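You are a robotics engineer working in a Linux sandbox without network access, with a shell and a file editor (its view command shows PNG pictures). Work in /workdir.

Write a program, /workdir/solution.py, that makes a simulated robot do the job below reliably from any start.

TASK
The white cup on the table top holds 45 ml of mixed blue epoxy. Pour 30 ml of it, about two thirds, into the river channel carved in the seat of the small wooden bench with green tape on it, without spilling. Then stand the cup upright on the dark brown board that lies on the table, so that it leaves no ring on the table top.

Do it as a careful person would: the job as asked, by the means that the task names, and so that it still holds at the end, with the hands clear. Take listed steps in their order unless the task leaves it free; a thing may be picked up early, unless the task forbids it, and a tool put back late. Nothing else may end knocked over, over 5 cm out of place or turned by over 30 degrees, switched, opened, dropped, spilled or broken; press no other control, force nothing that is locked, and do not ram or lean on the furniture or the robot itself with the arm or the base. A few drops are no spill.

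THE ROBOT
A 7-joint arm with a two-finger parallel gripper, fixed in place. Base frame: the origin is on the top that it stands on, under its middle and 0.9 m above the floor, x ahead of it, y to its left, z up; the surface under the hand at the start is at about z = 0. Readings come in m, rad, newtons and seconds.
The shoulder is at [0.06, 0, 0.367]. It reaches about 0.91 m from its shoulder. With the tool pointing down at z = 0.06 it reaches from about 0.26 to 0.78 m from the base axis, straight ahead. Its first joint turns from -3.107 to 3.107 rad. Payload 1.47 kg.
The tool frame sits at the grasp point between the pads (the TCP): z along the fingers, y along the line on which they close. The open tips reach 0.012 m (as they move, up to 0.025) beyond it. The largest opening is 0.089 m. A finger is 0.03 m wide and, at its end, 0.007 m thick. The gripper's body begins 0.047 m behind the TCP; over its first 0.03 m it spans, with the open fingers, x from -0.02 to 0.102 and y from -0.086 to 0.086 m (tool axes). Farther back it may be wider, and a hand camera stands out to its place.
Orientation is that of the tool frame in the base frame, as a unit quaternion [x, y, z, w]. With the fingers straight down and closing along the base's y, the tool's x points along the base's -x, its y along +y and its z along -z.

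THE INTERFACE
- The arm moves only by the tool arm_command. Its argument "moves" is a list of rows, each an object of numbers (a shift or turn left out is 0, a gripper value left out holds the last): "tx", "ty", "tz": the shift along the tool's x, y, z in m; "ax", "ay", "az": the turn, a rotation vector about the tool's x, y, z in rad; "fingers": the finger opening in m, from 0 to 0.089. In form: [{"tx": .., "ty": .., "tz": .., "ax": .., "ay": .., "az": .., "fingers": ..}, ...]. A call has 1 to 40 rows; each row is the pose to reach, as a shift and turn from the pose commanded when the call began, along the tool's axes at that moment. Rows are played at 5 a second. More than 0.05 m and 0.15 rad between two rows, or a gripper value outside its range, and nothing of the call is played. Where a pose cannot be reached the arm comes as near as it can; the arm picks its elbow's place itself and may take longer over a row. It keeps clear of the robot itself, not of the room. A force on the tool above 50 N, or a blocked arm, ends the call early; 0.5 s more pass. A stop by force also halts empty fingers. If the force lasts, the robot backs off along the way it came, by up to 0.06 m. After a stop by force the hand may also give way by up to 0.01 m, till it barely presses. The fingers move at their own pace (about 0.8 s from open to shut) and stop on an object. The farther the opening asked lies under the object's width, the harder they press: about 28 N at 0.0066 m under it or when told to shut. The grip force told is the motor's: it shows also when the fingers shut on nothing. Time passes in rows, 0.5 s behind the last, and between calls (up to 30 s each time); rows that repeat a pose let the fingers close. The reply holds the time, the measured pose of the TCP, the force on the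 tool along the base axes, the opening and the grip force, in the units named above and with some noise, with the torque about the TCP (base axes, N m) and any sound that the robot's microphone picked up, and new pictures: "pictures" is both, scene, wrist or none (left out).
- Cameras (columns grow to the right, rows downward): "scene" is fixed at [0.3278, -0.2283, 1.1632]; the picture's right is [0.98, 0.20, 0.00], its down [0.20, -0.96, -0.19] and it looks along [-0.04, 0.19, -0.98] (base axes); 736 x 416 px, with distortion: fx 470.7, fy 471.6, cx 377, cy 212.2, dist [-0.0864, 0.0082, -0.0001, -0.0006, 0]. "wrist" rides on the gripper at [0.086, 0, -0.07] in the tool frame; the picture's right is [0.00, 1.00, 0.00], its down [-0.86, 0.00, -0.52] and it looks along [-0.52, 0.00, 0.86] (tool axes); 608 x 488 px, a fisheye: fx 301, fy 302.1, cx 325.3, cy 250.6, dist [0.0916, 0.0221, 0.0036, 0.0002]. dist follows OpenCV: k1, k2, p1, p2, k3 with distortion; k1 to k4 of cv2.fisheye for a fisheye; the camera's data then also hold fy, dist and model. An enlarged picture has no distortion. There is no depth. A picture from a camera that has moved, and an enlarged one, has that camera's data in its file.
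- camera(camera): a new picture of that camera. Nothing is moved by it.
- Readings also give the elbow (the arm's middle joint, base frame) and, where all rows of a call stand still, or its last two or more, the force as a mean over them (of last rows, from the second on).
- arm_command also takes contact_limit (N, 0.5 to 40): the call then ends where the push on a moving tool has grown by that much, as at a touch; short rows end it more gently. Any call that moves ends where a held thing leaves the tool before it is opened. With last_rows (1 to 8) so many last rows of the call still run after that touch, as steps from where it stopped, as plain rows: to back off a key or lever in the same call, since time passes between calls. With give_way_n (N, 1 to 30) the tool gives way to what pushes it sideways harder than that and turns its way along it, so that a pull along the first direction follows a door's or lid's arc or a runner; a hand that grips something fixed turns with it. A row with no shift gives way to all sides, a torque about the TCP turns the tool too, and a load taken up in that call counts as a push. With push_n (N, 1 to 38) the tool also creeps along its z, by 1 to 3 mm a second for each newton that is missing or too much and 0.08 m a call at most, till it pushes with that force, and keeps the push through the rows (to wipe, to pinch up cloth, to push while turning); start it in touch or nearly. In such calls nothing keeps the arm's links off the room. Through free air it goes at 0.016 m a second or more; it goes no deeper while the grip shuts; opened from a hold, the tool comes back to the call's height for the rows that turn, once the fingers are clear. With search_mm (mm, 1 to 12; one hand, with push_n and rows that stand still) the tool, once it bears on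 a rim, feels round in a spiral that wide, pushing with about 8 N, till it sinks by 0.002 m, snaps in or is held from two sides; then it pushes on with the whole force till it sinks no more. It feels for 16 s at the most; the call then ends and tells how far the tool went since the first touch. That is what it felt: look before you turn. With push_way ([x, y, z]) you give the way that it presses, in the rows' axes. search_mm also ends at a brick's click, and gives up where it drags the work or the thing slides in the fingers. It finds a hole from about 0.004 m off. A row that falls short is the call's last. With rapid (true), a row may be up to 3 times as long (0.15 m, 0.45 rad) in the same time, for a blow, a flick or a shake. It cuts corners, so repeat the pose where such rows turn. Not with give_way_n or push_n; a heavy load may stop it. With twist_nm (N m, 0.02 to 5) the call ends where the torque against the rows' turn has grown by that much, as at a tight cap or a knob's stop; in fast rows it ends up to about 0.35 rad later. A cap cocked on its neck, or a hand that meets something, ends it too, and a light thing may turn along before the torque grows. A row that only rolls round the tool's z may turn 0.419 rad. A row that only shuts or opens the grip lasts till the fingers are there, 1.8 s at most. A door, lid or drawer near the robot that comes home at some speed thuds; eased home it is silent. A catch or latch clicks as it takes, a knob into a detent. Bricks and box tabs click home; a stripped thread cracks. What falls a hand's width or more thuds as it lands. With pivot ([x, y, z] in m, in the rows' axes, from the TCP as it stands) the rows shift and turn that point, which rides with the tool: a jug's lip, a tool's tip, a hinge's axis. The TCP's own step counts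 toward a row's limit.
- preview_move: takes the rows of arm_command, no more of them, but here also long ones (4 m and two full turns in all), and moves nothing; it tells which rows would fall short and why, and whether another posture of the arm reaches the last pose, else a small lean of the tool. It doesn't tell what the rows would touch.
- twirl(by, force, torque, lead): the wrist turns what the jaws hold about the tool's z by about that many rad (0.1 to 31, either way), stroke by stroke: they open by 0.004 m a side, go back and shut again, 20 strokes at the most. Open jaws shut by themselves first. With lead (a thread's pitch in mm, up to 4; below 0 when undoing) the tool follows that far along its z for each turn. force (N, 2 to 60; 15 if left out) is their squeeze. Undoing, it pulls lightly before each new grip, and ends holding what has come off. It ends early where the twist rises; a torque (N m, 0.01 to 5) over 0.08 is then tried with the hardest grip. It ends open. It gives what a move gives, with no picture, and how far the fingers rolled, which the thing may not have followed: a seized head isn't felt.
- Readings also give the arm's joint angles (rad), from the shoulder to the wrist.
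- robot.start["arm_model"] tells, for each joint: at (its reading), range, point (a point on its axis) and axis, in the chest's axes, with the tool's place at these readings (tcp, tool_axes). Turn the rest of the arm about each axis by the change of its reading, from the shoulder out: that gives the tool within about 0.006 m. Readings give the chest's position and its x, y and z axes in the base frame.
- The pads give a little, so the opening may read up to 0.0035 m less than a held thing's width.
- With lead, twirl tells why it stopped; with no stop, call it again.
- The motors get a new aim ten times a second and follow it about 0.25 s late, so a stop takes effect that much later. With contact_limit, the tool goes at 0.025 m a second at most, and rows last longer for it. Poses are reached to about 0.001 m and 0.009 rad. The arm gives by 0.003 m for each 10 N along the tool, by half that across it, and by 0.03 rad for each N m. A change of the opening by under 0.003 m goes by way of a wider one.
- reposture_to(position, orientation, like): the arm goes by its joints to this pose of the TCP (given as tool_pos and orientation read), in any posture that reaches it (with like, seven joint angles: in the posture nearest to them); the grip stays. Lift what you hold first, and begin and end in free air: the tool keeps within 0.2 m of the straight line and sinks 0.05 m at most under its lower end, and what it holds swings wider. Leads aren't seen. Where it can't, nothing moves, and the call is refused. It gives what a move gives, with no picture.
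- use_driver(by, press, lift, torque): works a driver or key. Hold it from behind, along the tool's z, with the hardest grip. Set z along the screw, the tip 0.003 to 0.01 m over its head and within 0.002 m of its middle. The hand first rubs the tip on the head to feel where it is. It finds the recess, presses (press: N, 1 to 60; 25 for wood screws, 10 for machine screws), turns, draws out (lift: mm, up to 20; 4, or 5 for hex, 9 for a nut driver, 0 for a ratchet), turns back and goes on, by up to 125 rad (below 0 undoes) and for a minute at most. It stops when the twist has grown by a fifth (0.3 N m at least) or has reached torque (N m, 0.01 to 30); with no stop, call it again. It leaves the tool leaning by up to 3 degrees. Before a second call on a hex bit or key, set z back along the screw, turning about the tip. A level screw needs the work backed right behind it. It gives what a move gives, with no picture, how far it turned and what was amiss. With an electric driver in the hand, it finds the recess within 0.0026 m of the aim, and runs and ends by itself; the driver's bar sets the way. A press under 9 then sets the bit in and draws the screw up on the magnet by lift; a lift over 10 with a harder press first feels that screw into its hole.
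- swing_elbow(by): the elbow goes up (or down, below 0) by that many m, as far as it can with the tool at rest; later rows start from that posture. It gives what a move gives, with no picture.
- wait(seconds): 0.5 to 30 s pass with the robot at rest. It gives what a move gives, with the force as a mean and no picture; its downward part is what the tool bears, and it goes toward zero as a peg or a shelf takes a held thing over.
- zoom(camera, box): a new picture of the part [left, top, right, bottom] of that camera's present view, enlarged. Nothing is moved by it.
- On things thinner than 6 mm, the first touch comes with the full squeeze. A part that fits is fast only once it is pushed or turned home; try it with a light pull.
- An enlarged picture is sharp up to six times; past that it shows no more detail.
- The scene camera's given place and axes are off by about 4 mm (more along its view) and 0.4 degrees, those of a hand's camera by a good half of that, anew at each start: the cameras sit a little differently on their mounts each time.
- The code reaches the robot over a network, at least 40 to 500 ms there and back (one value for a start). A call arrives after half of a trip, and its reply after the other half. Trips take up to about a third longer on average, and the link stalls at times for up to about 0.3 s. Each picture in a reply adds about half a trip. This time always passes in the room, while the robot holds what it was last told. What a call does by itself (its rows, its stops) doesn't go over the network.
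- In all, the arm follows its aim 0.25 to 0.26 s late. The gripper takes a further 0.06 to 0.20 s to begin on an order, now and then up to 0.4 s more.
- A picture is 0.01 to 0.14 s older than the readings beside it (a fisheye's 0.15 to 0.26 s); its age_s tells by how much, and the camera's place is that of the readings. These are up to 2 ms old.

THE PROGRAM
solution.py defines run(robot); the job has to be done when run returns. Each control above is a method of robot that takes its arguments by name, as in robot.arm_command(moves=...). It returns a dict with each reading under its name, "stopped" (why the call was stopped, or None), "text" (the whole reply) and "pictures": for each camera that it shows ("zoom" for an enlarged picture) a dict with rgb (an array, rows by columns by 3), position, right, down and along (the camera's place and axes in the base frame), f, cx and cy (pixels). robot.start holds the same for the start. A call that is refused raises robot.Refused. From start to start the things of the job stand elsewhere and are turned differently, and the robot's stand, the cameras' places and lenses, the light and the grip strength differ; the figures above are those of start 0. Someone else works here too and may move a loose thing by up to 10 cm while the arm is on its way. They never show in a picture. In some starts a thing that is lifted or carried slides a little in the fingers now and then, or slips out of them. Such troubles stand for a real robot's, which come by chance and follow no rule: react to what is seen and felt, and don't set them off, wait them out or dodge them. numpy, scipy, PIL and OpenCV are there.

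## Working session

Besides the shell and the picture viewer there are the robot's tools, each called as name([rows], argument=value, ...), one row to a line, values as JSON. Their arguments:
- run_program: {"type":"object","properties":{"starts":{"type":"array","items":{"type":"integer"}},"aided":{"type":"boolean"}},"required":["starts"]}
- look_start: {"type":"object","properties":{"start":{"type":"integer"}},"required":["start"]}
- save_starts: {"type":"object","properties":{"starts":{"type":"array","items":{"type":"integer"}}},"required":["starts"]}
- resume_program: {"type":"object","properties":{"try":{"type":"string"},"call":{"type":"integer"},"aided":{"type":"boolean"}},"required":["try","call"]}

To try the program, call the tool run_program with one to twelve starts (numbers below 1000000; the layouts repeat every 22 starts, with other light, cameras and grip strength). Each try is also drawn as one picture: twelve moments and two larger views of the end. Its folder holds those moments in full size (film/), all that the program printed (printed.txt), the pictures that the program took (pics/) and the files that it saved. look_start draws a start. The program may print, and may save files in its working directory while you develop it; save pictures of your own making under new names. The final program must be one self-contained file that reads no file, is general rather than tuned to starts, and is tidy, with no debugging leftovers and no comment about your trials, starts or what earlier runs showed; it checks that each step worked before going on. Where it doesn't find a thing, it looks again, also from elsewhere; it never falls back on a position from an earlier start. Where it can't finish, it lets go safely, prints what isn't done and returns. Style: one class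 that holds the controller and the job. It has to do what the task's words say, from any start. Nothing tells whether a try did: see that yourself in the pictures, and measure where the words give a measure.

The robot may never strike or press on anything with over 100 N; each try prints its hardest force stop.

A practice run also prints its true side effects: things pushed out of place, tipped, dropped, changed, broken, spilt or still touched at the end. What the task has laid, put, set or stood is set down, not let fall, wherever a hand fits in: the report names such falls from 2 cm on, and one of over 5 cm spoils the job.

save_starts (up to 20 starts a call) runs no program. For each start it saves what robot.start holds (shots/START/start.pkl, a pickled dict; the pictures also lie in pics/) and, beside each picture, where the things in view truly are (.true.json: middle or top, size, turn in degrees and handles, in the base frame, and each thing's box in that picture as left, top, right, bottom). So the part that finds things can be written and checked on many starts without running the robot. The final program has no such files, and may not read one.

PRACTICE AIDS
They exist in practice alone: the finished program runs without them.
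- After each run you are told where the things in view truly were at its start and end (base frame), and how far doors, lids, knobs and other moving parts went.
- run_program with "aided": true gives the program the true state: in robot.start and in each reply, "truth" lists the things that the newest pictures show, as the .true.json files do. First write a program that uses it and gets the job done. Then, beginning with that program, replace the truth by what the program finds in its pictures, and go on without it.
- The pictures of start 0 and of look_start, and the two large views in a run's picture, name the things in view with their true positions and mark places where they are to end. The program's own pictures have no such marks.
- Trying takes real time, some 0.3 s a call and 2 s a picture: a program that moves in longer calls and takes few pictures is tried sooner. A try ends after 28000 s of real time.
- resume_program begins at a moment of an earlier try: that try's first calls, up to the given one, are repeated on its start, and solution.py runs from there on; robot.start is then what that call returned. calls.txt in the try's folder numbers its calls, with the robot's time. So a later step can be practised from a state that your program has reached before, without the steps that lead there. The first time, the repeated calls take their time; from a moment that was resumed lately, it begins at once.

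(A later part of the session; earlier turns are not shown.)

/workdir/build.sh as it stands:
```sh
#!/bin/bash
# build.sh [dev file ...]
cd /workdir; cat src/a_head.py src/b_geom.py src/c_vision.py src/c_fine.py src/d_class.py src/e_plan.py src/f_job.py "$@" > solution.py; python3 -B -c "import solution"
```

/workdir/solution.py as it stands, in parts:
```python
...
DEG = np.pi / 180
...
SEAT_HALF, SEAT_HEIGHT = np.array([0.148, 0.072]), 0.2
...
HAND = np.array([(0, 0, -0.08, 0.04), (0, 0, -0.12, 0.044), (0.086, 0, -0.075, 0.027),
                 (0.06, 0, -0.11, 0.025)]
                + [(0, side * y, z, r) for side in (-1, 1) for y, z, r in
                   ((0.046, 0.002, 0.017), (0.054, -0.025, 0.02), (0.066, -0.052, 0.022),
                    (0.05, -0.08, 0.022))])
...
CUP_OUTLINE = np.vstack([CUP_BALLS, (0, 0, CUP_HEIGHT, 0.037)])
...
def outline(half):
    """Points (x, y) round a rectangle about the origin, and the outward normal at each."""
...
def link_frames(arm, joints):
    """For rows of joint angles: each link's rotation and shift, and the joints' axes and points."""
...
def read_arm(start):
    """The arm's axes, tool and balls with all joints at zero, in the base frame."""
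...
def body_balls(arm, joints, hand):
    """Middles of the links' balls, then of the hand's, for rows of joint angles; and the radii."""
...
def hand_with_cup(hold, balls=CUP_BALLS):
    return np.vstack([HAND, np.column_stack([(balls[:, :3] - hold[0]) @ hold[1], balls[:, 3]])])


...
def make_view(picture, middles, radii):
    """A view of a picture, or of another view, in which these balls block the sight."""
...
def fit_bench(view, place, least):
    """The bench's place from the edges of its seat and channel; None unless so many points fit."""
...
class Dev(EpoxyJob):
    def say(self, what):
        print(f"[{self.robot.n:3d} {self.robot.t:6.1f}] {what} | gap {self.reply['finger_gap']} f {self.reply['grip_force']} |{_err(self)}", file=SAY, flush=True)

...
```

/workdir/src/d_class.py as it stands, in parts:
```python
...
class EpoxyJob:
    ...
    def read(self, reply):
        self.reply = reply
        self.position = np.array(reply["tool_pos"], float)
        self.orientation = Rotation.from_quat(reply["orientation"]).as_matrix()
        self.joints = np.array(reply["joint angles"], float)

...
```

run_program(starts=[2,5,9,14], aided=true)

```text
start 2: the program ran to its end; ended at 134 s after 75 calls; force stops 0; side effects: spilled 32 ml or g; something was spilt; picture: runs/045_start2/film.png
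truly, at the start (base frame, m): mixing cup middle [0.536, -0.302, 0.047], turned 157.0 degrees; model bench middle [0.721, 0.171, 0.1], turned -109.0 degrees; walnut offcut middle [0.801, -0.317, 0.01], turned -41.0 degrees; rasp disc middle [0.233, -0.057, 0.101], turned to 0.0 degrees (shut 0.0, open 360.0)
truly, at the end (base frame, m): mixing cup middle [0.797, -0.319, 0.066], turned 126.0 degrees; model bench middle [0.721, 0.171, 0.1], turned -109.0 degrees; walnut offcut middle [0.801, -0.317, 0.01], turned -41.0 degrees
truly, parts that move: rasp disc turns from 0 (shut) to 360 (open) degrees: 0 at the start, 0 to 0 on the way, 0 at the end; cam clamp lever turns from 0 (shut) to 90 (open) degrees: 0 at the start, 0 to 0 on the way, 0 at the end; tape tail turns from -8 (shut) to 120 (open) degrees: 0 at the start, 0 to 0 on the way, 0 at the end
FAKE cup [0.046 0.03  0.   ]
FAKE bench [ 0.058 -0.078  0.163]
   volume law 17.1 -> 16.7 reading [(16.3, 81)]
FAKE board [-0.036 -0.046 -0.11 ]
Trouble: the board has been moved.
   at ['attempt:1527', 'finish:1560', 'stand_cup:1746', 'stand_cup:1467']
LEVEL 17.1 oval -0.001 (116) own 16.7
Poured about 28 ml into the channel.
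The cup stands on the board.

start 5: the program ran to its end; ended at 175 s after 82 calls; force stops 0; side effects: spilled 32 ml or g; something was spilt; picture: runs/045_start5/film.png
truly, at the start (base frame, m): mixing cup middle [0.596, -0.327, 0.047], turned -164.0 degrees; model bench middle [0.696, 0.106, 0.1], turned 91.0 degrees; walnut offcut middle [0.804, -0.279, 0.01], turned 19.0 degrees; rasp disc middle [0.233, -0.057, 0.101], turned to 0.0 degrees (shut 0.0, open 360.0)
truly, at the end (base frame, m): mixing cup middle [0.803, -0.278, 0.066], turned -177.0 degrees; model bench middle [0.696, 0.106, 0.1], turned 91.0 degrees; walnut offcut middle [0.804, -0.279, 0.01], turned 19.0 degrees; short tape strip middle [0.762, -0.007, 0.183], turned 91.0 degrees
truly, parts that move: rasp disc turns from 0 (shut) to 360 (open) degrees: 0 at the start, 0 to 0 on the way, 0 at the end; cam clamp lever turns from 0 (shut) to 90 (open) degrees: 0 at the start, 0 to 0 on the way, 0 at the end
FAKE cup [ 0.068 -0.053  0.   ]
Trouble: the cup is not where it was.
   at ['attempt:1527', 'finish:1557', 'take_cup:1338']
FAKE bench [0.07  0.024 0.152]
   volume law 14.3 -> 14.9 reading [(15.6, 93)]
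FAKE board [ 0.016  0.073 -0.09 ]
Trouble: the board has been moved.
   at ['attempt:1527', 'finish:1560', 'stand_cup:1746', 'stand_cup:1467']
LEVEL 16.1 oval -0.000 (116) own 14.9
Poured about 30 ml into the channel.
The cup stands on the board.

start 9: the program ran to its end; ended at 156 s after 91 calls; force stops 0; side effects: none; picture: runs/045_start9/film.png
truly, at the start (base frame, m): mixing cup middle [0.569, -0.169, 0.047], turned 108.0 degrees; model bench middle [0.764, -0.056, 0.1], turned -70.0 degrees; walnut offcut middle [0.622, -0.474, 0.01], turned 142.0 degrees
truly, at the end (base frame, m): mixing cup middle [0.623, -0.481, 0.066], turned 52.0 degrees; model bench middle [0.764, -0.056, 0.1], turned -70.0 degrees; walnut offcut middle [0.622, -0.474, 0.01], turned 142.0 degrees; long tape strip middle [0.733, -0.136, 0.178], turned -70.0 degrees
truly, parts that move: rasp disc turns from 0 (shut) to 360 (open) degrees: 0 at the start, 0 to 0 on the way, 0 at the end; cam clamp lever turns from 0 (shut) to 90 (open) degrees: 0 at the start, 0 to 0 on the way, 0 at the end; tape tail turns from -8 (shut) to 120 (open) degrees: 0 at the start, 0 to 0 on the way, 0 at the end
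FAKE cup [ 0.047 -0.027  0.   ]
Trouble: the cup is not where it was.
   at ['attempt:1527', 'finish:1557', 'take_cup:1338']
FAKE bench [ 0.081  0.002 -0.061]
Trouble: the bench has been moved.
   at ['attempt:1527', 'finish:1559', 'pour:1438', 'go_over_bench:1697', 'go_over_bench:1394']
   volume law 16.6 -> 16.5 reading [(16.5, 80)]
FAKE board [-0.005  0.08   0.184]
Trouble: the board has been moved.
   at ['attempt:1527', 'finish:1560', 'stand_cup:1746', 'stand_cup:1467']
   !! slide 77 138.6 0.077 0.0763 1.5
LEVEL 16.1 oval 0.000 (120) own 16.5
Poured about 28 ml into the channel.
The cup stands on the board.

start 14: the program ran to its end; ended at 150 s after 82 calls; force stops 0; side effects: none; picture: runs/045_start14/film.png
truly, at the start (base frame, m): mixing cup middle [0.465, 0.027, 0.047], turned 48.0 degrees; model bench middle [0.336, -0.379, 0.1], turned 72.0 degrees; walnut offcut middle [0.292, 0.319, 0.01], turned 73.0 degrees; long tape strip middle [0.423, -0.339, 0.178], turned 72.0 degrees; short tape strip middle [0.363, -0.509, 0.183], turned 72.0 degrees
truly, at the end (base frame, m): mixing cup middle [0.332, 0.306, 0.066], turned 63.0 degrees; model bench middle [0.336, -0.379, 0.1], turned 72.0 degrees; walnut offcut middle [0.292, 0.319, 0.01], turned 72.0 degrees
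truly, parts that move: cam clamp lever turns from 0 (shut) to 90 (open) degrees: 0 at the start, 0 to 0 on the way, 0 at the end; rasp disc turns from 0 (shut) to 360 (open) degrees: 0 at the start, 0 to 0 on the way, 0 at the end; grinder switch slides from 0 (shut) to 12 (open) mm: 0 at the start, 0 to 0 on the way, 0 at the end; tape tail turns from -8 (shut) to 120 (open) degrees: 0 at the start, 0 to 0 on the way, 0 at the end
FAKE cup [0.054 0.011 0.   ]
Trouble: the cup is not where it was.
   at ['attempt:1527', 'finish:1557', 'take_cup:1338']
FAKE bench [ 0.031  0.004 -0.116]
   volume law 15.6 -> 16.2 reading [(16.8, 90)]
FAKE board [-0.009 -0.059 -0.083]
Trouble: the board has been moved.
   at ['attempt:1527', 'finish:1560', 'stand_cup:1746', 'stand_cup:1467']
LEVEL 17.1 oval 0.000 (120) own 16.2
Poured about 29 ml into the channel.
The cup stands on the board.
```

```bash
cd /workdir; for s in 2 5 14; do echo == $s; cut -c1-210 runs/045_start$s/say.txt | head -24; ls runs/045_start$s | tr '\n' ' '; done; cat dev/t32.py
```

```text
== 2
[  2    0.0] look_round ('cup', 'bench', 'board') lost set() cam 0.55 [-0.4  4.  -0.2] | gap 0.0891 f 0.1 | cup [-0.5 -3.6  0. ] bench -0.1 -8.3 0.5 board -2.0 2.5 -0.0
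[  3   12.9] above total 2.95 cost 1.53 pitch 16 facing 32 dq [-0.01 -0.    0.01  0.    0.   -0.    0.  ] | gap 0.0891 f 0.1 | cup [45.4 26.3  0. ] bench -0.1 -8.3 0.5 board -2.0 2.5 -0.0
[  5   12.9] look_round ('cup', 'bench', 'board') lost set() cam 0.55 [-0.4  4.  -0.2] | gap 0.0891 f 0.1 | cup [15.6 11.2 -0. ] bench 0.1 -4.2 0.5 board -2.7 2.1 -0.0
[  8   18.4] centre_cup | gap 0.0891 f 0.0 | cup [ 0.1  1.6 -0. ] bench 0.1 -4.2 0.5 board -2.7 2.1 -0.0
[ 10   26.9] gauge hold [-9.6 -0.2 56.9] up [ 0.962  0.002 -0.274] | gap 0.0891 f 0.1 | held [0.  2.1 0.1] tilt 0.1/0 bench 0.1 -4.2 0.5 board -2.7 2.1 -0.0
[ 13   31.9] grip 0.0760 | gap 0.0766 f 1.5 | cup [ 0.   2.2 -0. ] bench 0.1 -4.2 0.5 board -2.7 2.1 -0.0
[ 16   36.7] gauge hold [-7.9 -1.3 56.6] up [ 0.961  0.004 -0.275] | gap 0.0766 f 1.9 | held [-0.1  1.5  0.6] tilt 0.6/0 bench 0.1 -4.2 0.5 board -2.7 2.1 -0.0
[ 18   36.7] look_round ('bench',) lost set() cam 0.55 [-0.4  4.  -0.2] | gap 0.0766 f 1.9 | held [-0.1  1.5  0.6] tilt 0.6/0 bench 0.1 -4.2 0.5 board -2.7 2.1 -0.0
[ 21   44.2] look_round ('bench',) lost set() cam 0.55 [-0.4  4.  -0.2] | gap 0.0766 f 1.3 | held [-0.4  1.5 -0.6] tilt 0.4/0 bench 55.2 76.5 9.9 board -2.7 2.1 -0.0
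[ 21   44.2] over cost 0.98 share 0.36 side -90 dq [ 0.03  0.   -0.05 -0.01 -0.01  0.01  0.02] | gap 0.0766 f 1.3 | held [-0.4  1.5 -0.6] tilt 0.4/0 bench 55.2 76.5 9.9 board -2.7 2.1 -0.0
[ 22   44.2] gauge hold [-8.  -1.1 56.1] up [ 0.961  0.004 -0.278] | gap 0.0766 f 1.3 | held [-0.2  1.4  0.9] tilt 0.2/0 bench 55.2 76.5 9.9 board -2.7 2.1 -0.0
[ 24   49.7] gauge hold [-7.9 -0.7 56.1] up [ 0.961  0.001 -0.276] | gap 0.0766 f 1.9 | held [-0.2  0.   1.2] tilt 44.8/45 bench 55.2 76.5 9.9 board -2.7 2.1 -0.0
[ 25   49.7] recheck bench hidden | gap 0.0766 f 1.9 | held [-0.2  0.   1.2] tilt 44.8/45 bench 55.2 76.5 9.9 board -2.7 2.1 -0.0
[ 28   54.1] gauge hold [-7.8 -0.7 56.1] up [ 0.961 -0.005 -0.275] | gap 0.0766 f 1.8 | held [ 0.7 -0.   1.1] tilt 63.5/64 bench 55.2 76.5 9.9 board -2.7 2.1 -0.0
[ 30   66.9] tilt 77.8 | gap 0.0766 f 1.6 | held [ 0.1 -0.3  1.1] tilt 77.9/78 bench 55.2 76.5 9.9 board -2.7 2.1 -0.0
[ 32   68.4] gauge hold [-7.7 -0.6 56. ] up [ 0.962 -0.001 -0.274] | gap 0.0766 f 1.7 | held [ 0.1 -0.4  1.2] tilt 78.1/78 bench 55.2 76.5 9.9 board -2.7 2.1 -0.0
[ 33   71.6] tilt 79.8 | gap 0.0766 f 1.7 | held [ 0.3 -0.3  0.6] tilt 79.6/80 bench 55.2 76.5 9.9 board -2.7 2.1 -0.0
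[ 35   80.2] gauge hold [-7.7 -0.4 56. ] up [ 0.961 -0.008 -0.276] | gap 0.0766 f 1.7 | held [ 0.4 -0.4  0.3] tilt 79.2/80 bench 55.2 76.5 9.9 board -2.7 2.1 -0.0
[ 40   91.8] gauge hold [-7.7 -0.8 56. ] up [ 0.961  0.002 -0.277] | gap 0.0766 f 1.4 | held [-0.4  1.2  0.7] tilt 0.6/1 bench 55.2 76.5 9.9 board -2.7 2.1 -0.0
[ 41   91.8] VOLUME 17.1 -> 16.7 | gap 0.0766 f 1.4 | held [-0.4  1.2  0.7] tilt 0.6/1 bench 55.2 76.5 9.9 board -2.7 2.1 -0.0
[ 43   91.8] look_round ('board',) lost set() cam 0.55 [-0.4  4.  -0.2] | gap 0.0766 f 1.4 | held [-0.4  1.2  0.7] tilt 0.6/1 bench 55.2 76.5 9.9 board -2.7 2.1 -0.0
[ 46   98.6] look_round ('board',) lost set() cam 0.55 [-0.4  4.  -0.2] | gap 0.0766 f 1.7 | held [-0.1  1.1  1. ] tilt 0.1/1 bench 55.2 76.5 9.9 board -1.5 2.5 -0.0
[ 48  102.6] recovered | gap 0.0766 f 1.5 | held [-0.1  1.4  0.7] tilt 0.1/1 bench 55.2 76.5 9.9 board -1.5 2.5 -0.0
[ 50  102.6] look_round ('board',) lost set() cam 0.55 [-0.4  4.  -0.2] | gap 0.0766 f 1.5 | held [-0.1  1.4  0.7] tilt 0.1/1 bench 55.2 76.5 9.9 board -1.5 2.5 -0.0
calls.txt film film.png log.txt pics printed.txt say.txt solution.py v001.pkl v002.pkl v004.pkl v005.pkl v007.pkl v008.pkl v010.pkl v016.pkl v017.pkl v018.pkl v020.pkl v021.pkl v022.pkl v024.pkl v025.pkl v028.pkl v032.pkl v035.pkl v040.pkl v041.pkl v042.pkl v043.pkl v045.pkl v046.pkl v049.pkl v050.pkl v052.pkl v053.pkl v055.pkl v056.pkl v058.pkl v059.pkl v062.pkl v067.pkl v068.pkl v069.pkl v073.pkl v074.pkl == 5
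[  2    0.0] look_round ('cup', 'bench', 'board') lost set() cam 0.50 [-3.   3.6  4.6] | gap 0.0891 f 0.0 | cup [ 0.4 -2.9 -0. ] bench -9.0 0.1 0.1 board -4.2 1.2 0.3
[  3   12.7] above total 1.38 cost 0.33 pitch 16 facing 13 dq [-0.03  0.01  0.04 -0.   -0.01 -0.01  0.  ] | gap 0.0891 f 0.1 | cup [ 68.7 -55.7  -0. ] bench -9.0 0.1 0.1 board -4.2 1.2 0.3
[  5   12.7] look_round ('cup', 'bench', 'board') lost set() cam 0.50 [-3.   3.6  4.6] | gap 0.0891 f 0.1 | cup [ 6.   3.5 -0. ] bench -6.0 2.1 -0.0 board 0.7 0.9 0.3
[  5   12.7] recovered | gap 0.0891 f 0.1 | cup [ 6.   3.5 -0. ] bench -6.0 2.1 -0.0 board 0.7 0.9 0.3
[  7   19.9] grip 0.0890 | gap 0.0891 f 0.0 | cup [ 6.   3.5 -0. ] bench -6.0 2.1 -0.0 board 0.7 0.9 0.3
[ 10   21.5] look_round ('cup', 'bench', 'board') lost set() cam 0.50 [-3.   3.6  4.6] | gap 0.0891 f 0.1 | cup [ 0.5 -3.6 -0. ] bench -1.0 3.0 -0.0 board 2.7 0.8 0.3
[ 11   29.6] above total 1.34 cost 0.28 pitch 16 facing 28 dq [-0.03 -0.05  0.06 -0.   -0.04 -0.04 -0.01] | gap 0.0891 f 0.0 | cup [ 0.5 -3.6 -0. ] bench -1.0 3.0 -0.0 board 2.7 0.8 0.3
[ 13   29.6] look_round ('cup', 'bench', 'board') lost set() cam 0.50 [-3.   3.6  4.6] | gap 0.0891 f 0.0 | cup [-1.8  0.6 -0. ] bench 1.1 3.5 -0.2 board 1.3 1.0 0.3
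[ 16   36.6] centre_cup | gap 0.0891 f 0.0 | cup [-0.3  0.2 -0. ] bench 1.1 3.5 -0.2 board 1.3 1.0 0.3
[ 18   46.0] gauge hold [-8.7  0.8 57.8] up [ 0.961  0.004 -0.276] | gap 0.0891 f 0.0 | held [-0.3  0.  -0.1] tilt 0.3/0 bench 1.1 3.5 -0.2 board 1.3 1.0 0.3
[ 21   51.9] grip 0.0760 | gap 0.0772 f 2.9 | cup [-0.3 -0.7 -0. ] bench 1.1 3.5 -0.2 board 1.3 1.0 0.3
[ 24   57.1] gauge hold [-9.9  0.6 59.2] up [ 0.96   0.006 -0.281] | gap 0.0772 f 3.4 | held [ 0.1 -0.4 -0.5] tilt 0.4/0 bench 1.1 3.5 -0.2 board 1.3 1.0 0.3
[ 26   57.1] look_round ('bench',) lost set() cam 0.50 [-1.3  3.5  5. ] | gap 0.0772 f 3.4 | held [ 0.1 -0.4 -0.5] tilt 0.4/0 bench -0.4 3.5 -0.0 board 1.3 1.0 0.3
[ 29   66.6] look_round ('bench',) lost set() cam 0.50 [-1.3  3.5  5. ] | gap 0.0772 f 3.3 | held [ 0.3 -0.5  0.4] tilt 0.3/0 bench 21.9 -67.0 8.7 board 1.3 1.0 0.3
[ 29   66.6] over cost 0.86 share 0.52 side -90 dq [-0.02 -0.    0.02 -0.01  0.    0.   -0.01] | gap 0.0772 f 3.3 | held [ 0.3 -0.5  0.4] tilt 0.3/0 bench 21.9 -67.0 8.7 board 1.3 1.0 0.3
[ 30   66.6] gauge hold [-9.7 -0.3 59.7] up [ 0.959  0.01  -0.284] | gap 0.0772 f 3.3 | held [-0.3  0.3 -0.1] tilt 0.6/0 bench 21.9 -67.0 8.7 board 1.3 1.0 0.3
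[ 32   73.4] gauge hold [-9.3  0.3 59.5] up [ 0.959  0.003 -0.283] | gap 0.0775 f 3.2 | held [-0.  -0.5 -0.4] tilt 44.4/44 bench 21.9 -67.0 8.7 board 1.3 1.0 0.3
[ 33   73.4] recheck bench hidden | gap 0.0775 f 3.2 | held [-0.  -0.5 -0.4] tilt 44.4/44 bench 21.9 -67.0 8.7 board 1.3 1.0 0.3
[ 36   79.1] gauge hold [-9.3  0.4 59.5] up [ 0.959  0.001 -0.283] | gap 0.0775 f 3.1 | held [-0.2  0.  -0.2] tilt 64.0/64 bench 21.9 -67.0 8.7 board 1.3 1.0 0.3
[ 38   92.9] tilt 77.8 | gap 0.0775 f 3.2 | held [-0.2  0.2 -0. ] tilt 77.6/78 bench 21.9 -67.0 8.7 board 1.3 1.0 0.3
[ 40   94.7] gauge hold [-8.9  0.3 58.8] up [ 0.961  0.    -0.277] | gap 0.0775 f 3.4 | held [-0.5 -0.5  0.2] tilt 77.5/78 bench 21.9 -67.0 8.7 board 1.3 1.0 0.3
[ 41   98.8] tilt 79.8 | gap 0.0775 f 3.5 | held [-1.2 -0.4 -0.2] tilt 80.1/80 bench 21.9 -67.0 8.7 board 1.3 1.0 0.3
[ 43  107.6] gauge hold [-9.3  0.4 59.4] up [ 0.96   0.002 -0.28 ] | gap 0.0775 f 3.2 | held [-1.   0.1 -0.4] tilt 80.2/80 bench 21.9 -67.0 8.7 board 1.3 1.0 0.3
[ 48  120.6] gauge hold [-9.2 -0.1 59.4] up [ 0.96   0.011 -0.281] | gap 0.0775 f 3.4 | held [-0.5  0.1  0.2] tilt 0.6/0 bench 21.9 -67.0 8.7 board 1.3 1.0 0.3
calls.txt film film.png log.txt pics printed.txt say.txt solution.py v001.pkl v002.pkl v004.pkl v005.pkl v009.pkl v010.pkl v012.pkl v013.pkl v015.pkl v016.pkl v018.pkl v024.pkl v025.pkl v026.pkl v028.pkl v029.pkl v030.pkl v032.pkl v033.pkl v036.pkl v040.pkl v043.pkl v048.pkl v049.pkl v050.pkl v051.pkl v053.pkl v054.pkl v057.pkl v058.pkl v060.pkl v061.pkl v063.pkl v064.pkl v066.pkl v069.pkl v074.pkl v075.pkl v076.pkl v080.pkl v081.pkl == 14
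[  2    0.0] look_round ('cup', 'bench', 'board') lost set() cam 0.34 [0.4 2.2 2.4] | gap 0.0888 f 0.1 | cup [ 2.6 18.4 -0. ] bench -0.7 -1.2 0.7 board -1.8 0.4 -0.4
[  3    9.7] above total 2.36 cost 0.30 pitch 16 facing -83 dq [-0.01 -0.    0.02 -0.   -0.01  0.    0.  ] | gap 0.0888 f 0.2 | cup [56.7 29.4 -0. ] bench -0.7 -1.2 0.7 board -1.8 0.4 -0.4
[  5    9.7] look_round ('cup', 'bench', 'board') lost set() cam 0.52 [0.3 3.1 2.5] | gap 0.0888 f 0.2 | cup [-0.3 -1.7 -0. ] bench -1.2 -0.7 0.9 board 1.7 0.4 -0.4
[  5    9.7] recovered | gap 0.0888 f 0.2 | cup [-0.3 -1.7 -0. ] bench -1.2 -0.7 0.9 board 1.7 0.4 -0.4
[  7   15.3] grip 0.0890 | gap 0.0888 f 0.1 | cup [-0.3 -1.7 -0. ] bench -1.2 -0.7 0.9 board 1.7 0.4 -0.4
[ 10   16.6] look_round ('cup', 'bench', 'board') lost set() cam 0.52 [0.3 3.1 2.5] | gap 0.0888 f 0.2 | cup [ 1.7 -1.9 -0. ] bench -1.2 -0.7 0.9 board 1.7 0.4 -0.4
[ 11   24.6] above total 2.17 cost 0.26 pitch 16 facing -101 dq [ 0.  0. -0.  0.  0. -0.  0.] | gap 0.0888 f 0.0 | cup [ 1.7 -1.9 -0. ] bench -1.2 -0.7 0.9 board 1.7 0.4 -0.4
[ 13   24.6] look_round ('cup', 'bench', 'board') lost set() cam 0.52 [0.3 3.1 2.5] | gap 0.0888 f 0.0 | cup [ 0.  -1.5 -0. ] bench -1.2 -0.7 0.9 board -1.8 -0.1 -0.2
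[ 16   30.0] centre_cup | gap 0.0888 f 0.1 | cup [-0.2  1.  -0. ] bench -1.2 -0.7 0.9 board -1.8 -0.1 -0.2
[ 18   38.4] gauge hold [-8.3 -0.7 57.8] up [ 0.964  0.008 -0.264] | gap 0.0888 f 0.1 | held [-0.1  0.6 -0.3] tilt 0.5/0 bench -1.2 -0.7 0.9 board -1.8 -0.1 -0.2
[ 21   43.1] grip 0.0760 | gap 0.0772 f 3.0 | cup [ 0.1  0.9 -0. ] bench -1.2 -0.7 0.9 board -1.8 -0.1 -0.2
[ 24   47.9] gauge hold [-10.2   0.1  59. ] up [ 0.96   0.003 -0.278] | gap 0.0768 f 2.6 | held [-0.1  0.5 -0.1] tilt 0.3/0 bench -1.2 -0.7 0.9 board -1.8 -0.1 -0.2
[ 26   47.9] look_round ('bench',) lost set() cam 0.52 [0.3 3.1 2.5] | gap 0.0768 f 2.6 | held [-0.1  0.5 -0.1] tilt 0.3/0 bench -1.2 -0.7 0.9 board -1.8 -0.1 -0.2
[ 29   55.9] look_round ('bench',) lost set() cam 0.52 [0.3 3.1 2.5] | gap 0.0768 f 1.8 | held [ 0.3 -0.4  0.4] tilt 0.4/1 bench 11.8 -28.8 -5.7 board -1.8 -0.1 -0.2
[ 29   55.9] over cost 0.99 share 0.36 side 90 dq [ 0.   -0.   -0.    0.   -0.01  0.    0.  ] | gap 0.0768 f 1.8 | held [ 0.3 -0.4  0.4] tilt 0.4/1 bench 11.8 -28.8 -5.7 board -1.8 -0.1 -0.2
[ 30   55.9] gauge hold [-9.   1.1 59.9] up [ 0.96   0.015 -0.28 ] | gap 0.0768 f 1.8 | held [ 1.1  0.8 -0.5] tilt 1.0/1 bench 11.8 -28.8 -5.7 board -1.8 -0.1 -0.2
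[ 32   62.1] gauge hold [-8.2  0.9 59.4] up [ 0.966  0.013 -0.256] | gap 0.0768 f 2.2 | held [1.9 1.6 1.1] tilt 44.9/45 bench 11.8 -28.8 -5.7 board -1.8 -0.1 -0.2
[ 32   62.1] recheck bench wrist | gap 0.0768 f 2.2 | held [1.9 1.6 1.1] tilt 44.9/45 bench 1.3 -0.7 -0.0 board -1.8 -0.1 -0.2
[ 35   68.2] gauge hold [-8.8  0.7 59.3] up [ 0.96   0.003 -0.28 ] | gap 0.0768 f 2.0 | held [1.4 1.1 0.7] tilt 64.6/64 bench 1.3 -0.7 -0.0 board -1.8 -0.1 -0.2
[ 37   81.0] tilt 77.8 | gap 0.0768 f 2.3 | held [1.  1.1 0.5] tilt 77.7/77 bench 1.3 -0.7 -0.0 board -1.8 -0.1 -0.2
[ 39   82.5] gauge hold [-9.2  1.  59.6] up [ 0.959  0.004 -0.283] | gap 0.0768 f 2.5 | held [0.5 1.3 0.8] tilt 77.7/77 bench 1.3 -0.7 -0.0 board -1.8 -0.1 -0.2
[ 40   86.1] tilt 79.8 | gap 0.0768 f 2.4 | held [1.  0.6 0.7] tilt 79.9/80 bench 1.3 -0.7 -0.0 board -1.8 -0.1 -0.2
[ 42   94.6] gauge hold [-8.9  0.8 59.7] up [ 0.959  0.007 -0.282] | gap 0.0768 f 2.0 | held [1.3 0.8 0.4] tilt 79.7/80 bench 1.3 -0.7 -0.0 board -1.8 -0.1 -0.2
[ 47  106.5] gauge hold [-9.1  1.  59.8] up [ 0.96   0.013 -0.279] | gap 0.0768 f 2.0 | held [ 0.5  1.6 -0.7] tilt 0.7/0 bench 1.3 -0.7 -0.0 board -1.8 -0.1 -0.2
calls.txt film film.png log.txt pics printed.txt say.txt solution.py v001.pkl v002.pkl v004.pkl v005.pkl v009.pkl v010.pkl v012.pkl v013.pkl v015.pkl v016.pkl v018.pkl v024.pkl v025.pkl v026.pkl v028.pkl v029.pkl v030.pkl v032.pkl v035.pkl v039.pkl v042.pkl v047.pkl v048.pkl v049.pkl v050.pkl v052.pkl v053.pkl v056.pkl v057.pkl v059.pkl v060.pkl v062.pkl v063.pkl v065.pkl v066.pkl v069.pkl v074.pkl v075.pkl v076.pkl v080.pkl v081.pkl import sys,pickle,cv2,numpy as np
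sys.path.insert(0,'dev'); from tile import tile
ims=[]
for a in sys.argv[2:]:
    r,n=a.split(':')
    im=pickle.load(open(f'runs/{r}/v{int(n):03d}.pkl','rb'))['view']['rgb'][:,:,::-1].copy()
    s=min(608/im.shape[1],488/im.shape[0]); im=cv2.resize(im,None,fx=s,fy=s,interpolation=cv2.INTER_AREA)
    cv2.putText(im,a,(5,20),0,0.6,(0,255,255),2); ims.append(im)
cv2.imwrite('out/a.png',tile(ims,int(sys.argv[1])))
```

```bash
cd /workdir; python3 dev/t32.py 3 045_start2:20 045_start2:21 045_start2:24 045_start5:28 045_start5:29 045_start5:32 045_start14:28 045_start14:29 045_start14:32; grep -h "recheck bench" runs/0{3,4}*/say.txt | awk '{for(i=1;i<=NF;i++) if($i=="recheck") print $(i+2)}' | sort | uniq -c;  grep -h "recheck board" runs/0{3,4}*/say.txt | awk '{for(i=1;i<=NF;i++) if($i=="recheck") print $(i+2)}' | sort | uniq -c; ls -d runs/*/ | wc -l; ls runs/*/say.txt | cut -d/ -f2 | cut -d_ -f1 | uniq -c; df -h /workdir | tail -1
```

```text
     11 hidden
      6 scene
     21 wrist
     49 scene
     50 wrist
170
      4 017
      8 018
     12 019
     12 020
      6 021
      6 022
      3 023
      7 024
      7 025
      7 026
      3 027
      8 028
     10 033
     12 034
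      3 037
      2 038
      4 044
      4 045
/dev/vda        252G  6.6G   75G   9% /
```

View /workdir/out/a.png

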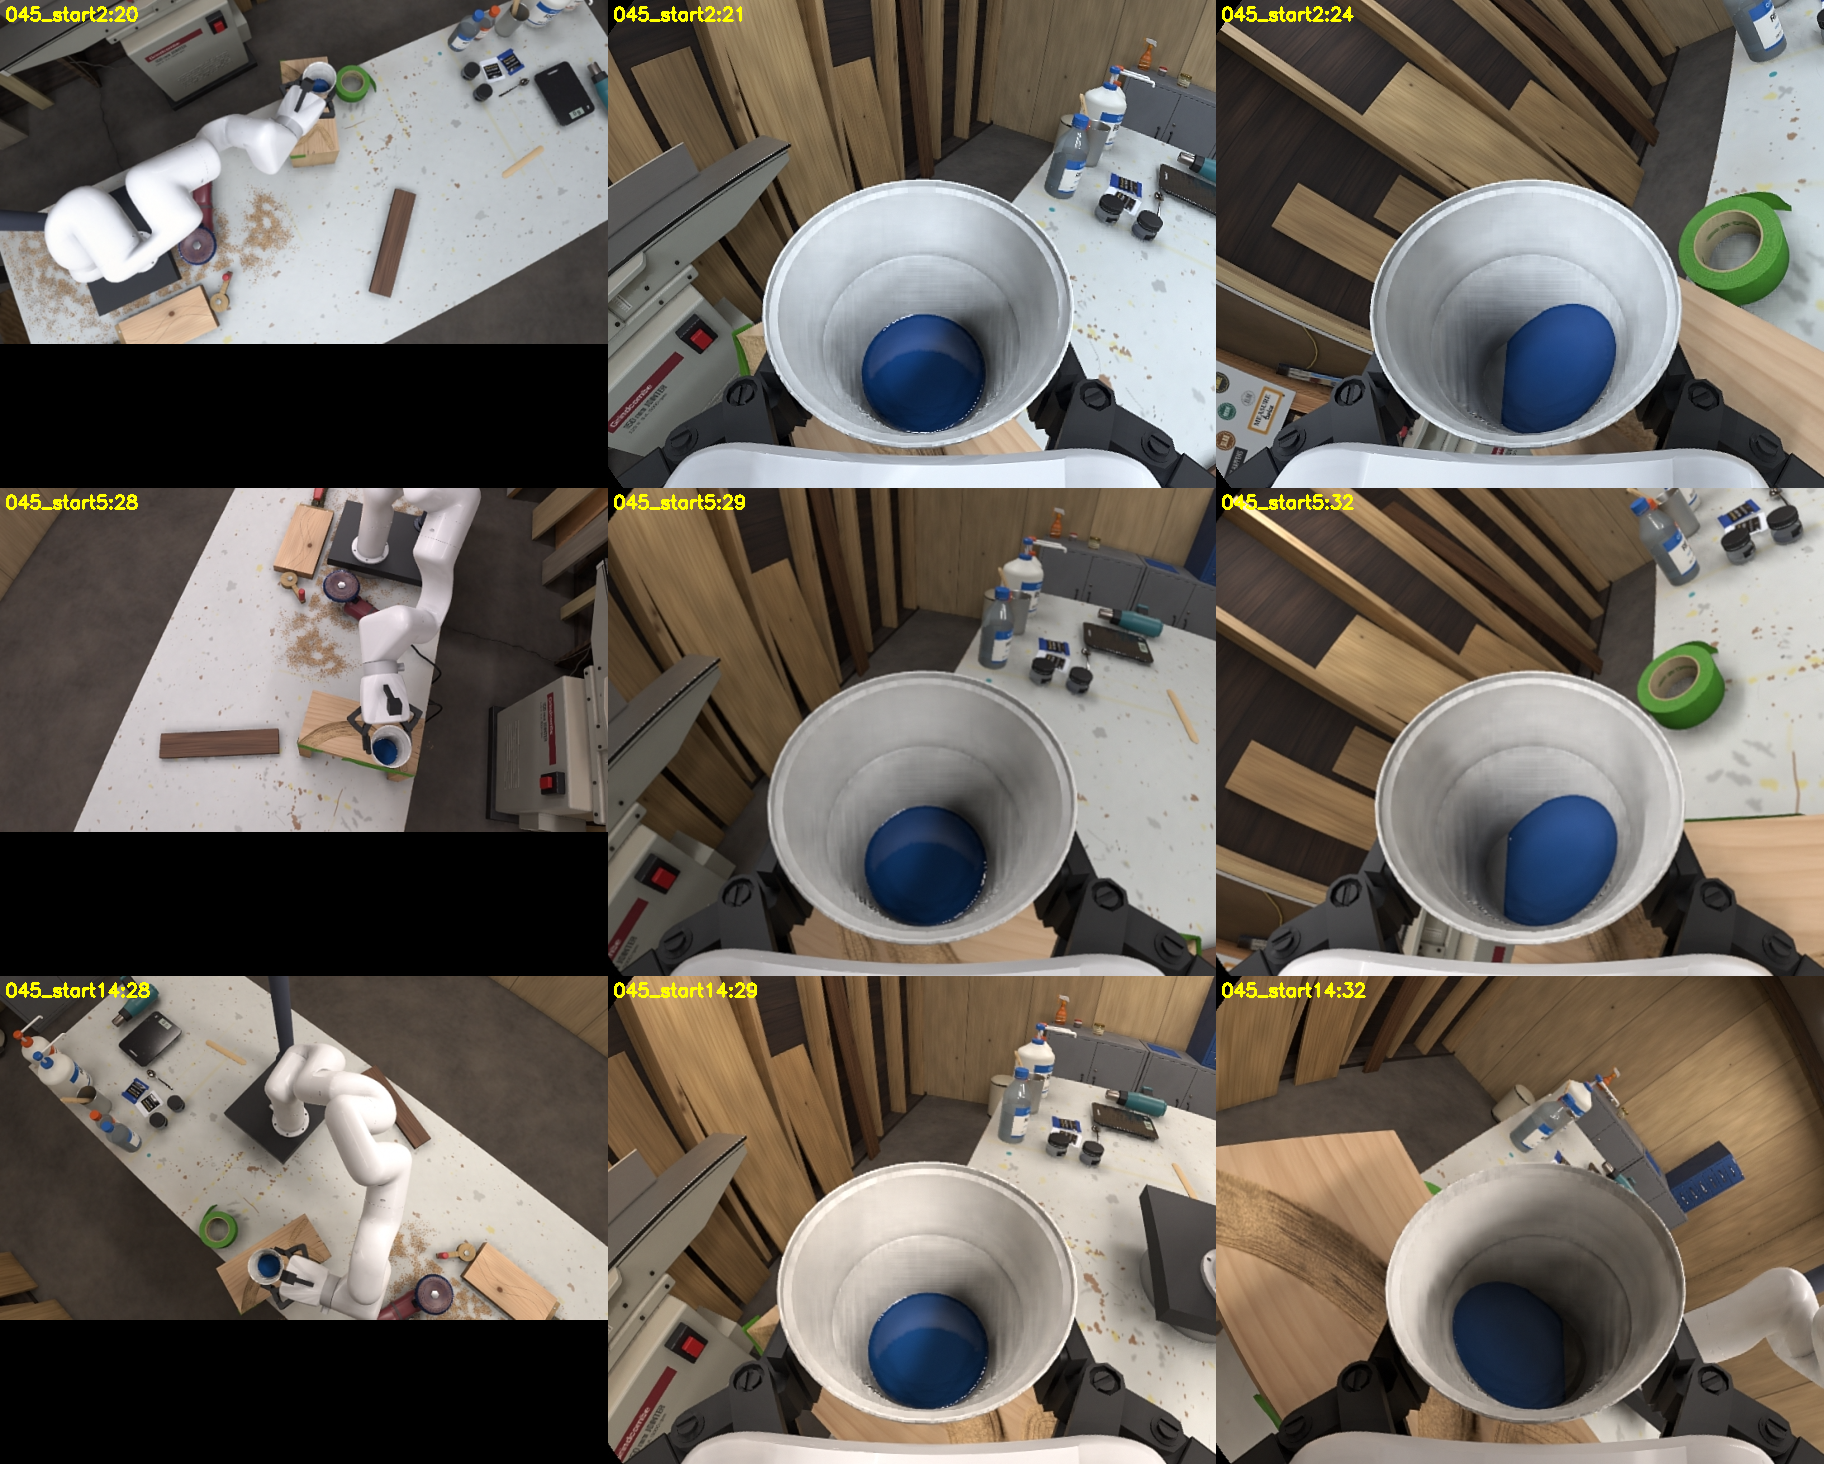

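```bash
cd /workdir; ls runs/*/v*.pkl | cut -d/ -f2 | cut -d_ -f1 | uniq -c; grep -H "recheck bench" runs/*/say.txt | cut -c1-75 | awk '{print $1,$2,$(NF-6),$(NF-5),$(NF-4),$(NF-3)}' | grep -v wrist | head -50
```

```text
    190 015
    570 016
      8 017
    342 018
    437 019
    495 020
     12 021
    264 022
    243 023
    207 024
    247 025
     60 026
    120 027
    329 028
    326 033
    402 034
    101 037
     66 038
    150 044
    167 045
runs/028_start12/say.txt:[ 24 bench scene | gap
runs/028_start6/say.txt:[ 24 bench hidden | gap
runs/033_start1/say.txt:[ 24 bench hidden | gap
runs/033_start31/say.txt:[ 24 bench scene | gap
runs/033_start37/say.txt:[ 24 bench scene | gap
runs/033_start5/say.txt:[ 24 bench scene | gap
runs/033_start7/say.txt:[ 24 bench hidden | gap
runs/034_start13/say.txt:[ 24 bench hidden | gap
runs/034_start19/say.txt:[ 24 bench scene | gap
runs/034_start28/say.txt:[ 24 bench hidden | gap
runs/034_start37/say.txt:[ 24 bench scene | gap
runs/037_start100/say.txt:[ 26 recheck bench hidden |
runs/037_start103/say.txt:[ 24 recheck bench hidden |
runs/038_start100/say.txt:[ 28 recheck bench hidden |
runs/044_start100/say.txt:[ 32 recheck bench hidden |
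runs/044_start107/say.txt:[ 32 recheck bench hidden |
runs/045_start2/say.txt:[ 25 bench hidden | gap
runs/045_start5/say.txt:[ 33 bench hidden | gap
runs/045_start9/say.txt:[ 41 bench scene | gap
```

```bash
cd /workdir; cat > dev/t50.py <<'EOF'
import sys,glob,pickle,re,os; sys.path.insert(0,'.')
import numpy as np, cv2
import solution as S
from solution import *
start=pickle.load(open(glob.glob('shots/*/start.pkl')[0],'rb'))
def load(path):
    d=pickle.load(open(path,'rb')); n=int(re.search(r'start(\d+)',path).group(1))
    st=f'shots/{n}/start.pkl'; arm=read_arm(pickle.load(open(st,'rb')) if os.path.exists(st) else start)
    hand = HAND if d['hold'] is None else hand_with_cup(d['hold'], CUP_OUTLINE)
    m,r=body_balls(arm,d['q'][None],hand)
    fr=link_frames(arm,d['q'][None])[0][-1]; tcp=(fr[0]@arm['tcp']+fr[1])[0]
    d['v']=make_view(d['view'],m[0]+d['pos']-tcp,r); return d
LAST=[]; _f=S.fit_outline
def fo(*a):
    r=_f(*a); LAST[:]=[r,a]; return r
S.fit_outline=fo
if __name__=='__main__':
  count=len(outline(SEAT_HALF)[0]); print(count)
  for f in sorted(glob.glob('runs/*/say.txt')):
    for l in open(f):
        m=re.match(r'\[ *(\d+).*recheck bench (\w+)',l)
        if not m: continue
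        n=int(m.group(1)); o=f'{f[5:-8]:14s} {m.group(2):7s}'
        for k in ([n] if m.group(2)=='wrist' else [n-1,n,n-5]):
            p=f'{f[:-8]}/v{k:03d}.pkl'
            if not os.path.exists(p): continue
            d=load(p); fit_bench(d['v'],d['bench'],36); pl,seen,found=LAST[0]
            o+=f" | {d['camera']} seat {found[:count].sum():3d}/{seen[:count].sum():3d} ch {found[count:].sum():2d}/{seen[count:].sum():2d} mv {np.linalg.norm((pl-d['bench'])[:2])*1000:4.1f} {(pl-d['bench'])[2]/DEG:4.1f}"
        print(o)
EOF
./build.sh; python3 dev/t50.py
```

```text
144
027_start0     wrist   | wrist seat  22/ 22 ch 16/16 mv  2.8 -0.8
027_start0     wrist   | wrist seat  22/ 22 ch 18/18 mv  2.9  1.1
027_start10    wrist   | wrist seat  24/ 24 ch 18/18 mv  2.8 -3.6
027_start10    wrist   | wrist seat  23/ 22 ch 19/19 mv  0.5 -0.6
027_start6     wrist   | wrist seat  25/ 24 ch 17/18 mv  5.3 -0.8
027_start6     wrist   | wrist seat  25/ 25 ch 17/17 mv  0.7  0.4
027_start6     wrist   | wrist seat  27/ 28 ch 18/19 mv  0.1 -0.4
028_start10    wrist   | wrist seat  22/ 22 ch 16/15 mv  4.0 -2.3
028_start12    scene   | wrist seat  16/ 16 ch 12/13 mv  5.3  0.8 | scene seat 105/111 ch 60/60 mv  0.7 -0.2 | scene seat  99/112 ch 57/57 mv  0.7 -0.2
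028_start14    wrist   | wrist seat  23/ 23 ch 17/18 mv  1.4 -0.2
028_start16    wrist   | wrist seat  19/ 19 ch 17/17 mv  6.0  1.0
028_start20    wrist   | wrist seat  39/ 39 ch 31/29 mv  6.5 -1.0
028_start6     hidden  | wrist seat  23/ 23 ch 11/11 mv  2.7 -0.6 | scene seat  79/ 82 ch 20/20 mv  0.5  0.4 | scene seat  82/ 89 ch 19/19 mv  0.0  0.4
028_start8     wrist   | wrist seat  17/ 17 ch 22/23 mv  1.1  0.4
033_start1     hidden  | wrist seat  15/ 15 ch 10/10 mv  3.5  0.2 | scene seat  50/102 ch 13/13 mv  0.5  0.0 | scene seat  56/ 94 ch 15/15 mv  0.5  0.2
033_start17    wrist   | wrist seat  27/ 27 ch 28/31 mv  1.4 -1.0
033_start2     wrist   | wrist seat  21/ 21 ch 19/19 mv  6.0  0.8
033_start22    wrist   | wrist seat  21/ 21 ch 13/14 mv  3.7 -1.1
033_start3     wrist   | wrist seat  22/ 22 ch 21/21 mv  3.5  1.0
033_start31    scene   | wrist seat  17/ 17 ch 15/15 mv  3.8  0.4 | scene seat 119/126 ch 67/68 mv  0.5  0.2 | scene seat 120/130 ch 69/69 mv  0.0  0.0
033_start37    scene   | wrist seat  13/ 13 ch 10/11 mv  4.9 -1.0 | scene seat  81/ 99 ch 41/41 mv  0.0  0.0 | scene seat  85/103 ch 41/41 mv  0.5 -0.2
033_start4     wrist   | wrist seat  41/ 42 ch 36/37 mv  1.6 -0.6
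033_start5     scene   | wrist seat  17/ 17 ch 11/11 mv  6.5 -3.2 | scene seat 102/110 ch 57/57 mv  0.0  0.0 | scene seat 107/111 ch 57/58 mv  0.0  0.0
033_start7     hidden  | wrist seat  20/ 20 ch 16/16 mv  1.6  0.6 | scene seat  56/ 94 ch 12/12 mv  0.7  0.2 | scene seat  45/ 80 ch  9/ 9 mv  0.0  0.0
034_start11    wrist   | wrist seat  19/ 19 ch 24/24 mv  5.1 -0.4
034_start13    hidden  | wrist seat  16/ 16 ch 10/10 mv  8.5  0.0 | scene seat  47/ 80 ch  0/ 0 mv  1.1 -0.4 | scene seat  55/ 89 ch  3/ 3 mv  0.7  0.0
034_start18    wrist   | wrist seat  27/ 26 ch 18/18 mv  2.7  0.2
034_start19    scene   | wrist seat  17/ 17 ch 14/14 mv  2.0  0.0 | scene seat 107/108 ch 27/27 mv  0.0  0.2 | scene seat 104/102 ch 26/25 mv  0.0  0.0
034_start21    wrist   | wrist seat  27/ 27 ch 30/39 mv  2.9 -0.6
034_start28    hidden  | wrist seat  20/ 20 ch 14/15 mv  7.0  0.6 | scene seat  57/ 85 ch  4/ 4 mv  1.5  0.4 | scene seat  53/ 88 ch  0/ 0 mv  1.0 -0.4
034_start30    wrist   | wrist seat  16/ 16 ch 22/22 mv  5.6 -0.6
034_start32    wrist   | wrist seat  23/ 23 ch 18/18 mv  3.8 -1.0
034_start36    wrist   | wrist seat  29/ 29 ch 32/33 mv  5.4 -0.8
034_start36    wrist   | wrist seat  31/ 30 ch 31/31 mv  0.5  0.0
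034_start37    scene   | wrist seat  12/ 12 ch  6/ 7 mv  6.1 -1.0 | scene seat  81/ 98 ch 40/40 mv  0.0  0.0 | scene seat  81/101 ch 40/40 mv  0.7  0.0
034_start38    wrist   | wrist seat  22/ 22 ch 20/22 mv  3.4  0.4
034_start39    wrist   | wrist seat  26/ 26 ch 35/35 mv  3.2 -0.4
037_start100   hidden  | wrist seat  14/ 14 ch 12/13 mv  3.2  0.2 | scene seat 110/110 ch  1/ 1 mv  0.5  0.0 | scene seat  98/ 98 ch  3/ 3 mv  0.5  0.0
037_start103   hidden  | wrist seat   9/ 20 ch 14/14 mv  4.3  4.0 | scene seat  96/110 ch 12/13 mv  0.5 -0.2 | scene seat  93/110 ch  6/ 6 mv  1.1 -0.2
037_start104   wrist   | wrist seat  21/ 21 ch 22/22 mv  3.6  0.2
038_start100   hidden  | wrist seat  15/ 15 ch 12/12 mv  2.8  0.0 | scene seat 106/106 ch  2/ 2 mv  0.0  0.0 | scene seat 101/ 99 ch  2/ 2 mv  0.5  0.0
038_start102   wrist   | wrist seat  24/ 24 ch 17/16 mv  3.4  0.6
044_start100   hidden  | wrist seat  14/ 14 ch 11/11 mv  2.5  0.0 | scene seat 110/110 ch  2/ 2 mv  0.5  0.0 | wrist seat   4/  4 ch  4/ 4 mv  4.5 -0.8
044_start102   wrist   | wrist seat  23/ 23 ch 15/15 mv  3.0  0.8
044_start102   wrist   | wrist seat  24/ 24 ch 15/15 mv  0.5  0.0
044_start104   wrist   | wrist seat  23/ 23 ch 20/21 mv  4.2  1.0
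044_start104   wrist   | wrist seat  23/ 23 ch 20/20 mv  1.1 -0.4
044_start107   hidden  | wrist seat  19/ 19 ch 11/11 mv  2.2 -0.2 | scene seat 102/106 ch 14/14 mv  0.5 -0.2 | scene seat 101/104 ch 11/11 mv  0.5 -0.2
045_start14    wrist   | wrist seat  27/ 27 ch 21/21 mv 30.2  5.7
045_start2     hidden  | wrist seat   9/ 17 ch  0/ 6 mv 11.5  0.6 | scene seat  26/103 ch  5/42 mv 25.8 -6.9 | scene seat  26/103 ch  1/33 mv 26.0 -6.9
045_start5     hidden  | wrist seat   9/ 19 ch  3/16 mv 16.6 -4.0 | scene seat  34/115 ch  6/61 mv 24.6 -1.3 | scene seat  38/114 ch  4/70 mv 32.0 -4.8
045_start9     scene   | wrist seat  17/ 15 ch 14/15 mv  6.5  1.3 | scene seat 111/123 ch 66/66 mv  0.7 -0.2 | scene seat 111/124 ch 66/66 mv  0.5  0.2
```

```bash
cd /workdir; python3 - <<'EOF'
import glob,re
n=m=0
for f in sorted(glob.glob('runs/0[234]*/say.txt')):
    L=open(f).read().split('\n')
    for a,b in zip(L,L[1:]):
        if '] above' in a and 'look_round' in b:
            ca,cb=[re.search(r'cup \[([^\]]*)\]',x) for x in (a,b)]
            if ca and cb:
                n+=1
                if ca.group(1)==cb.group(1): m+=1; print(f,a[:70])
                elif max(abs(float(v)) for v in cb.group(1).split())>8: print('  far',f,cb.group(1))
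print(m,n)
EOF
```

```text
  far runs/020_start0/say.txt  -1.8 -16.5   0. 
runs/020_start12/say.txt [ 51  132.8] above total 1.73 cost 0.49 pitch 37 facing -66 dq [ 0. -0
runs/020_start12/say.txt [ 61  164.8] above total 1.70 cost 0.47 pitch 37 facing -66 dq [ 0.03 
runs/020_start12/say.txt [ 71  196.2] above total 1.70 cost 0.47 pitch 37 facing -65 dq [ 0.04 
  far runs/020_start22/say.txt  -0.2 -17.4   0. 
  far runs/022_start12/say.txt -44.4 -69.1  13. 
  far runs/022_start12/say.txt -42.2 -70.7  13. 
  far runs/022_start12/say.txt -43.8 -68.9  13. 
  far runs/022_start12/say.txt -44.6 -68.9  13. 
  far runs/038_start100/say.txt   3.6 -13.3   0. 
  far runs/045_start2/say.txt 15.6 11.2 -0. 
3 110
```

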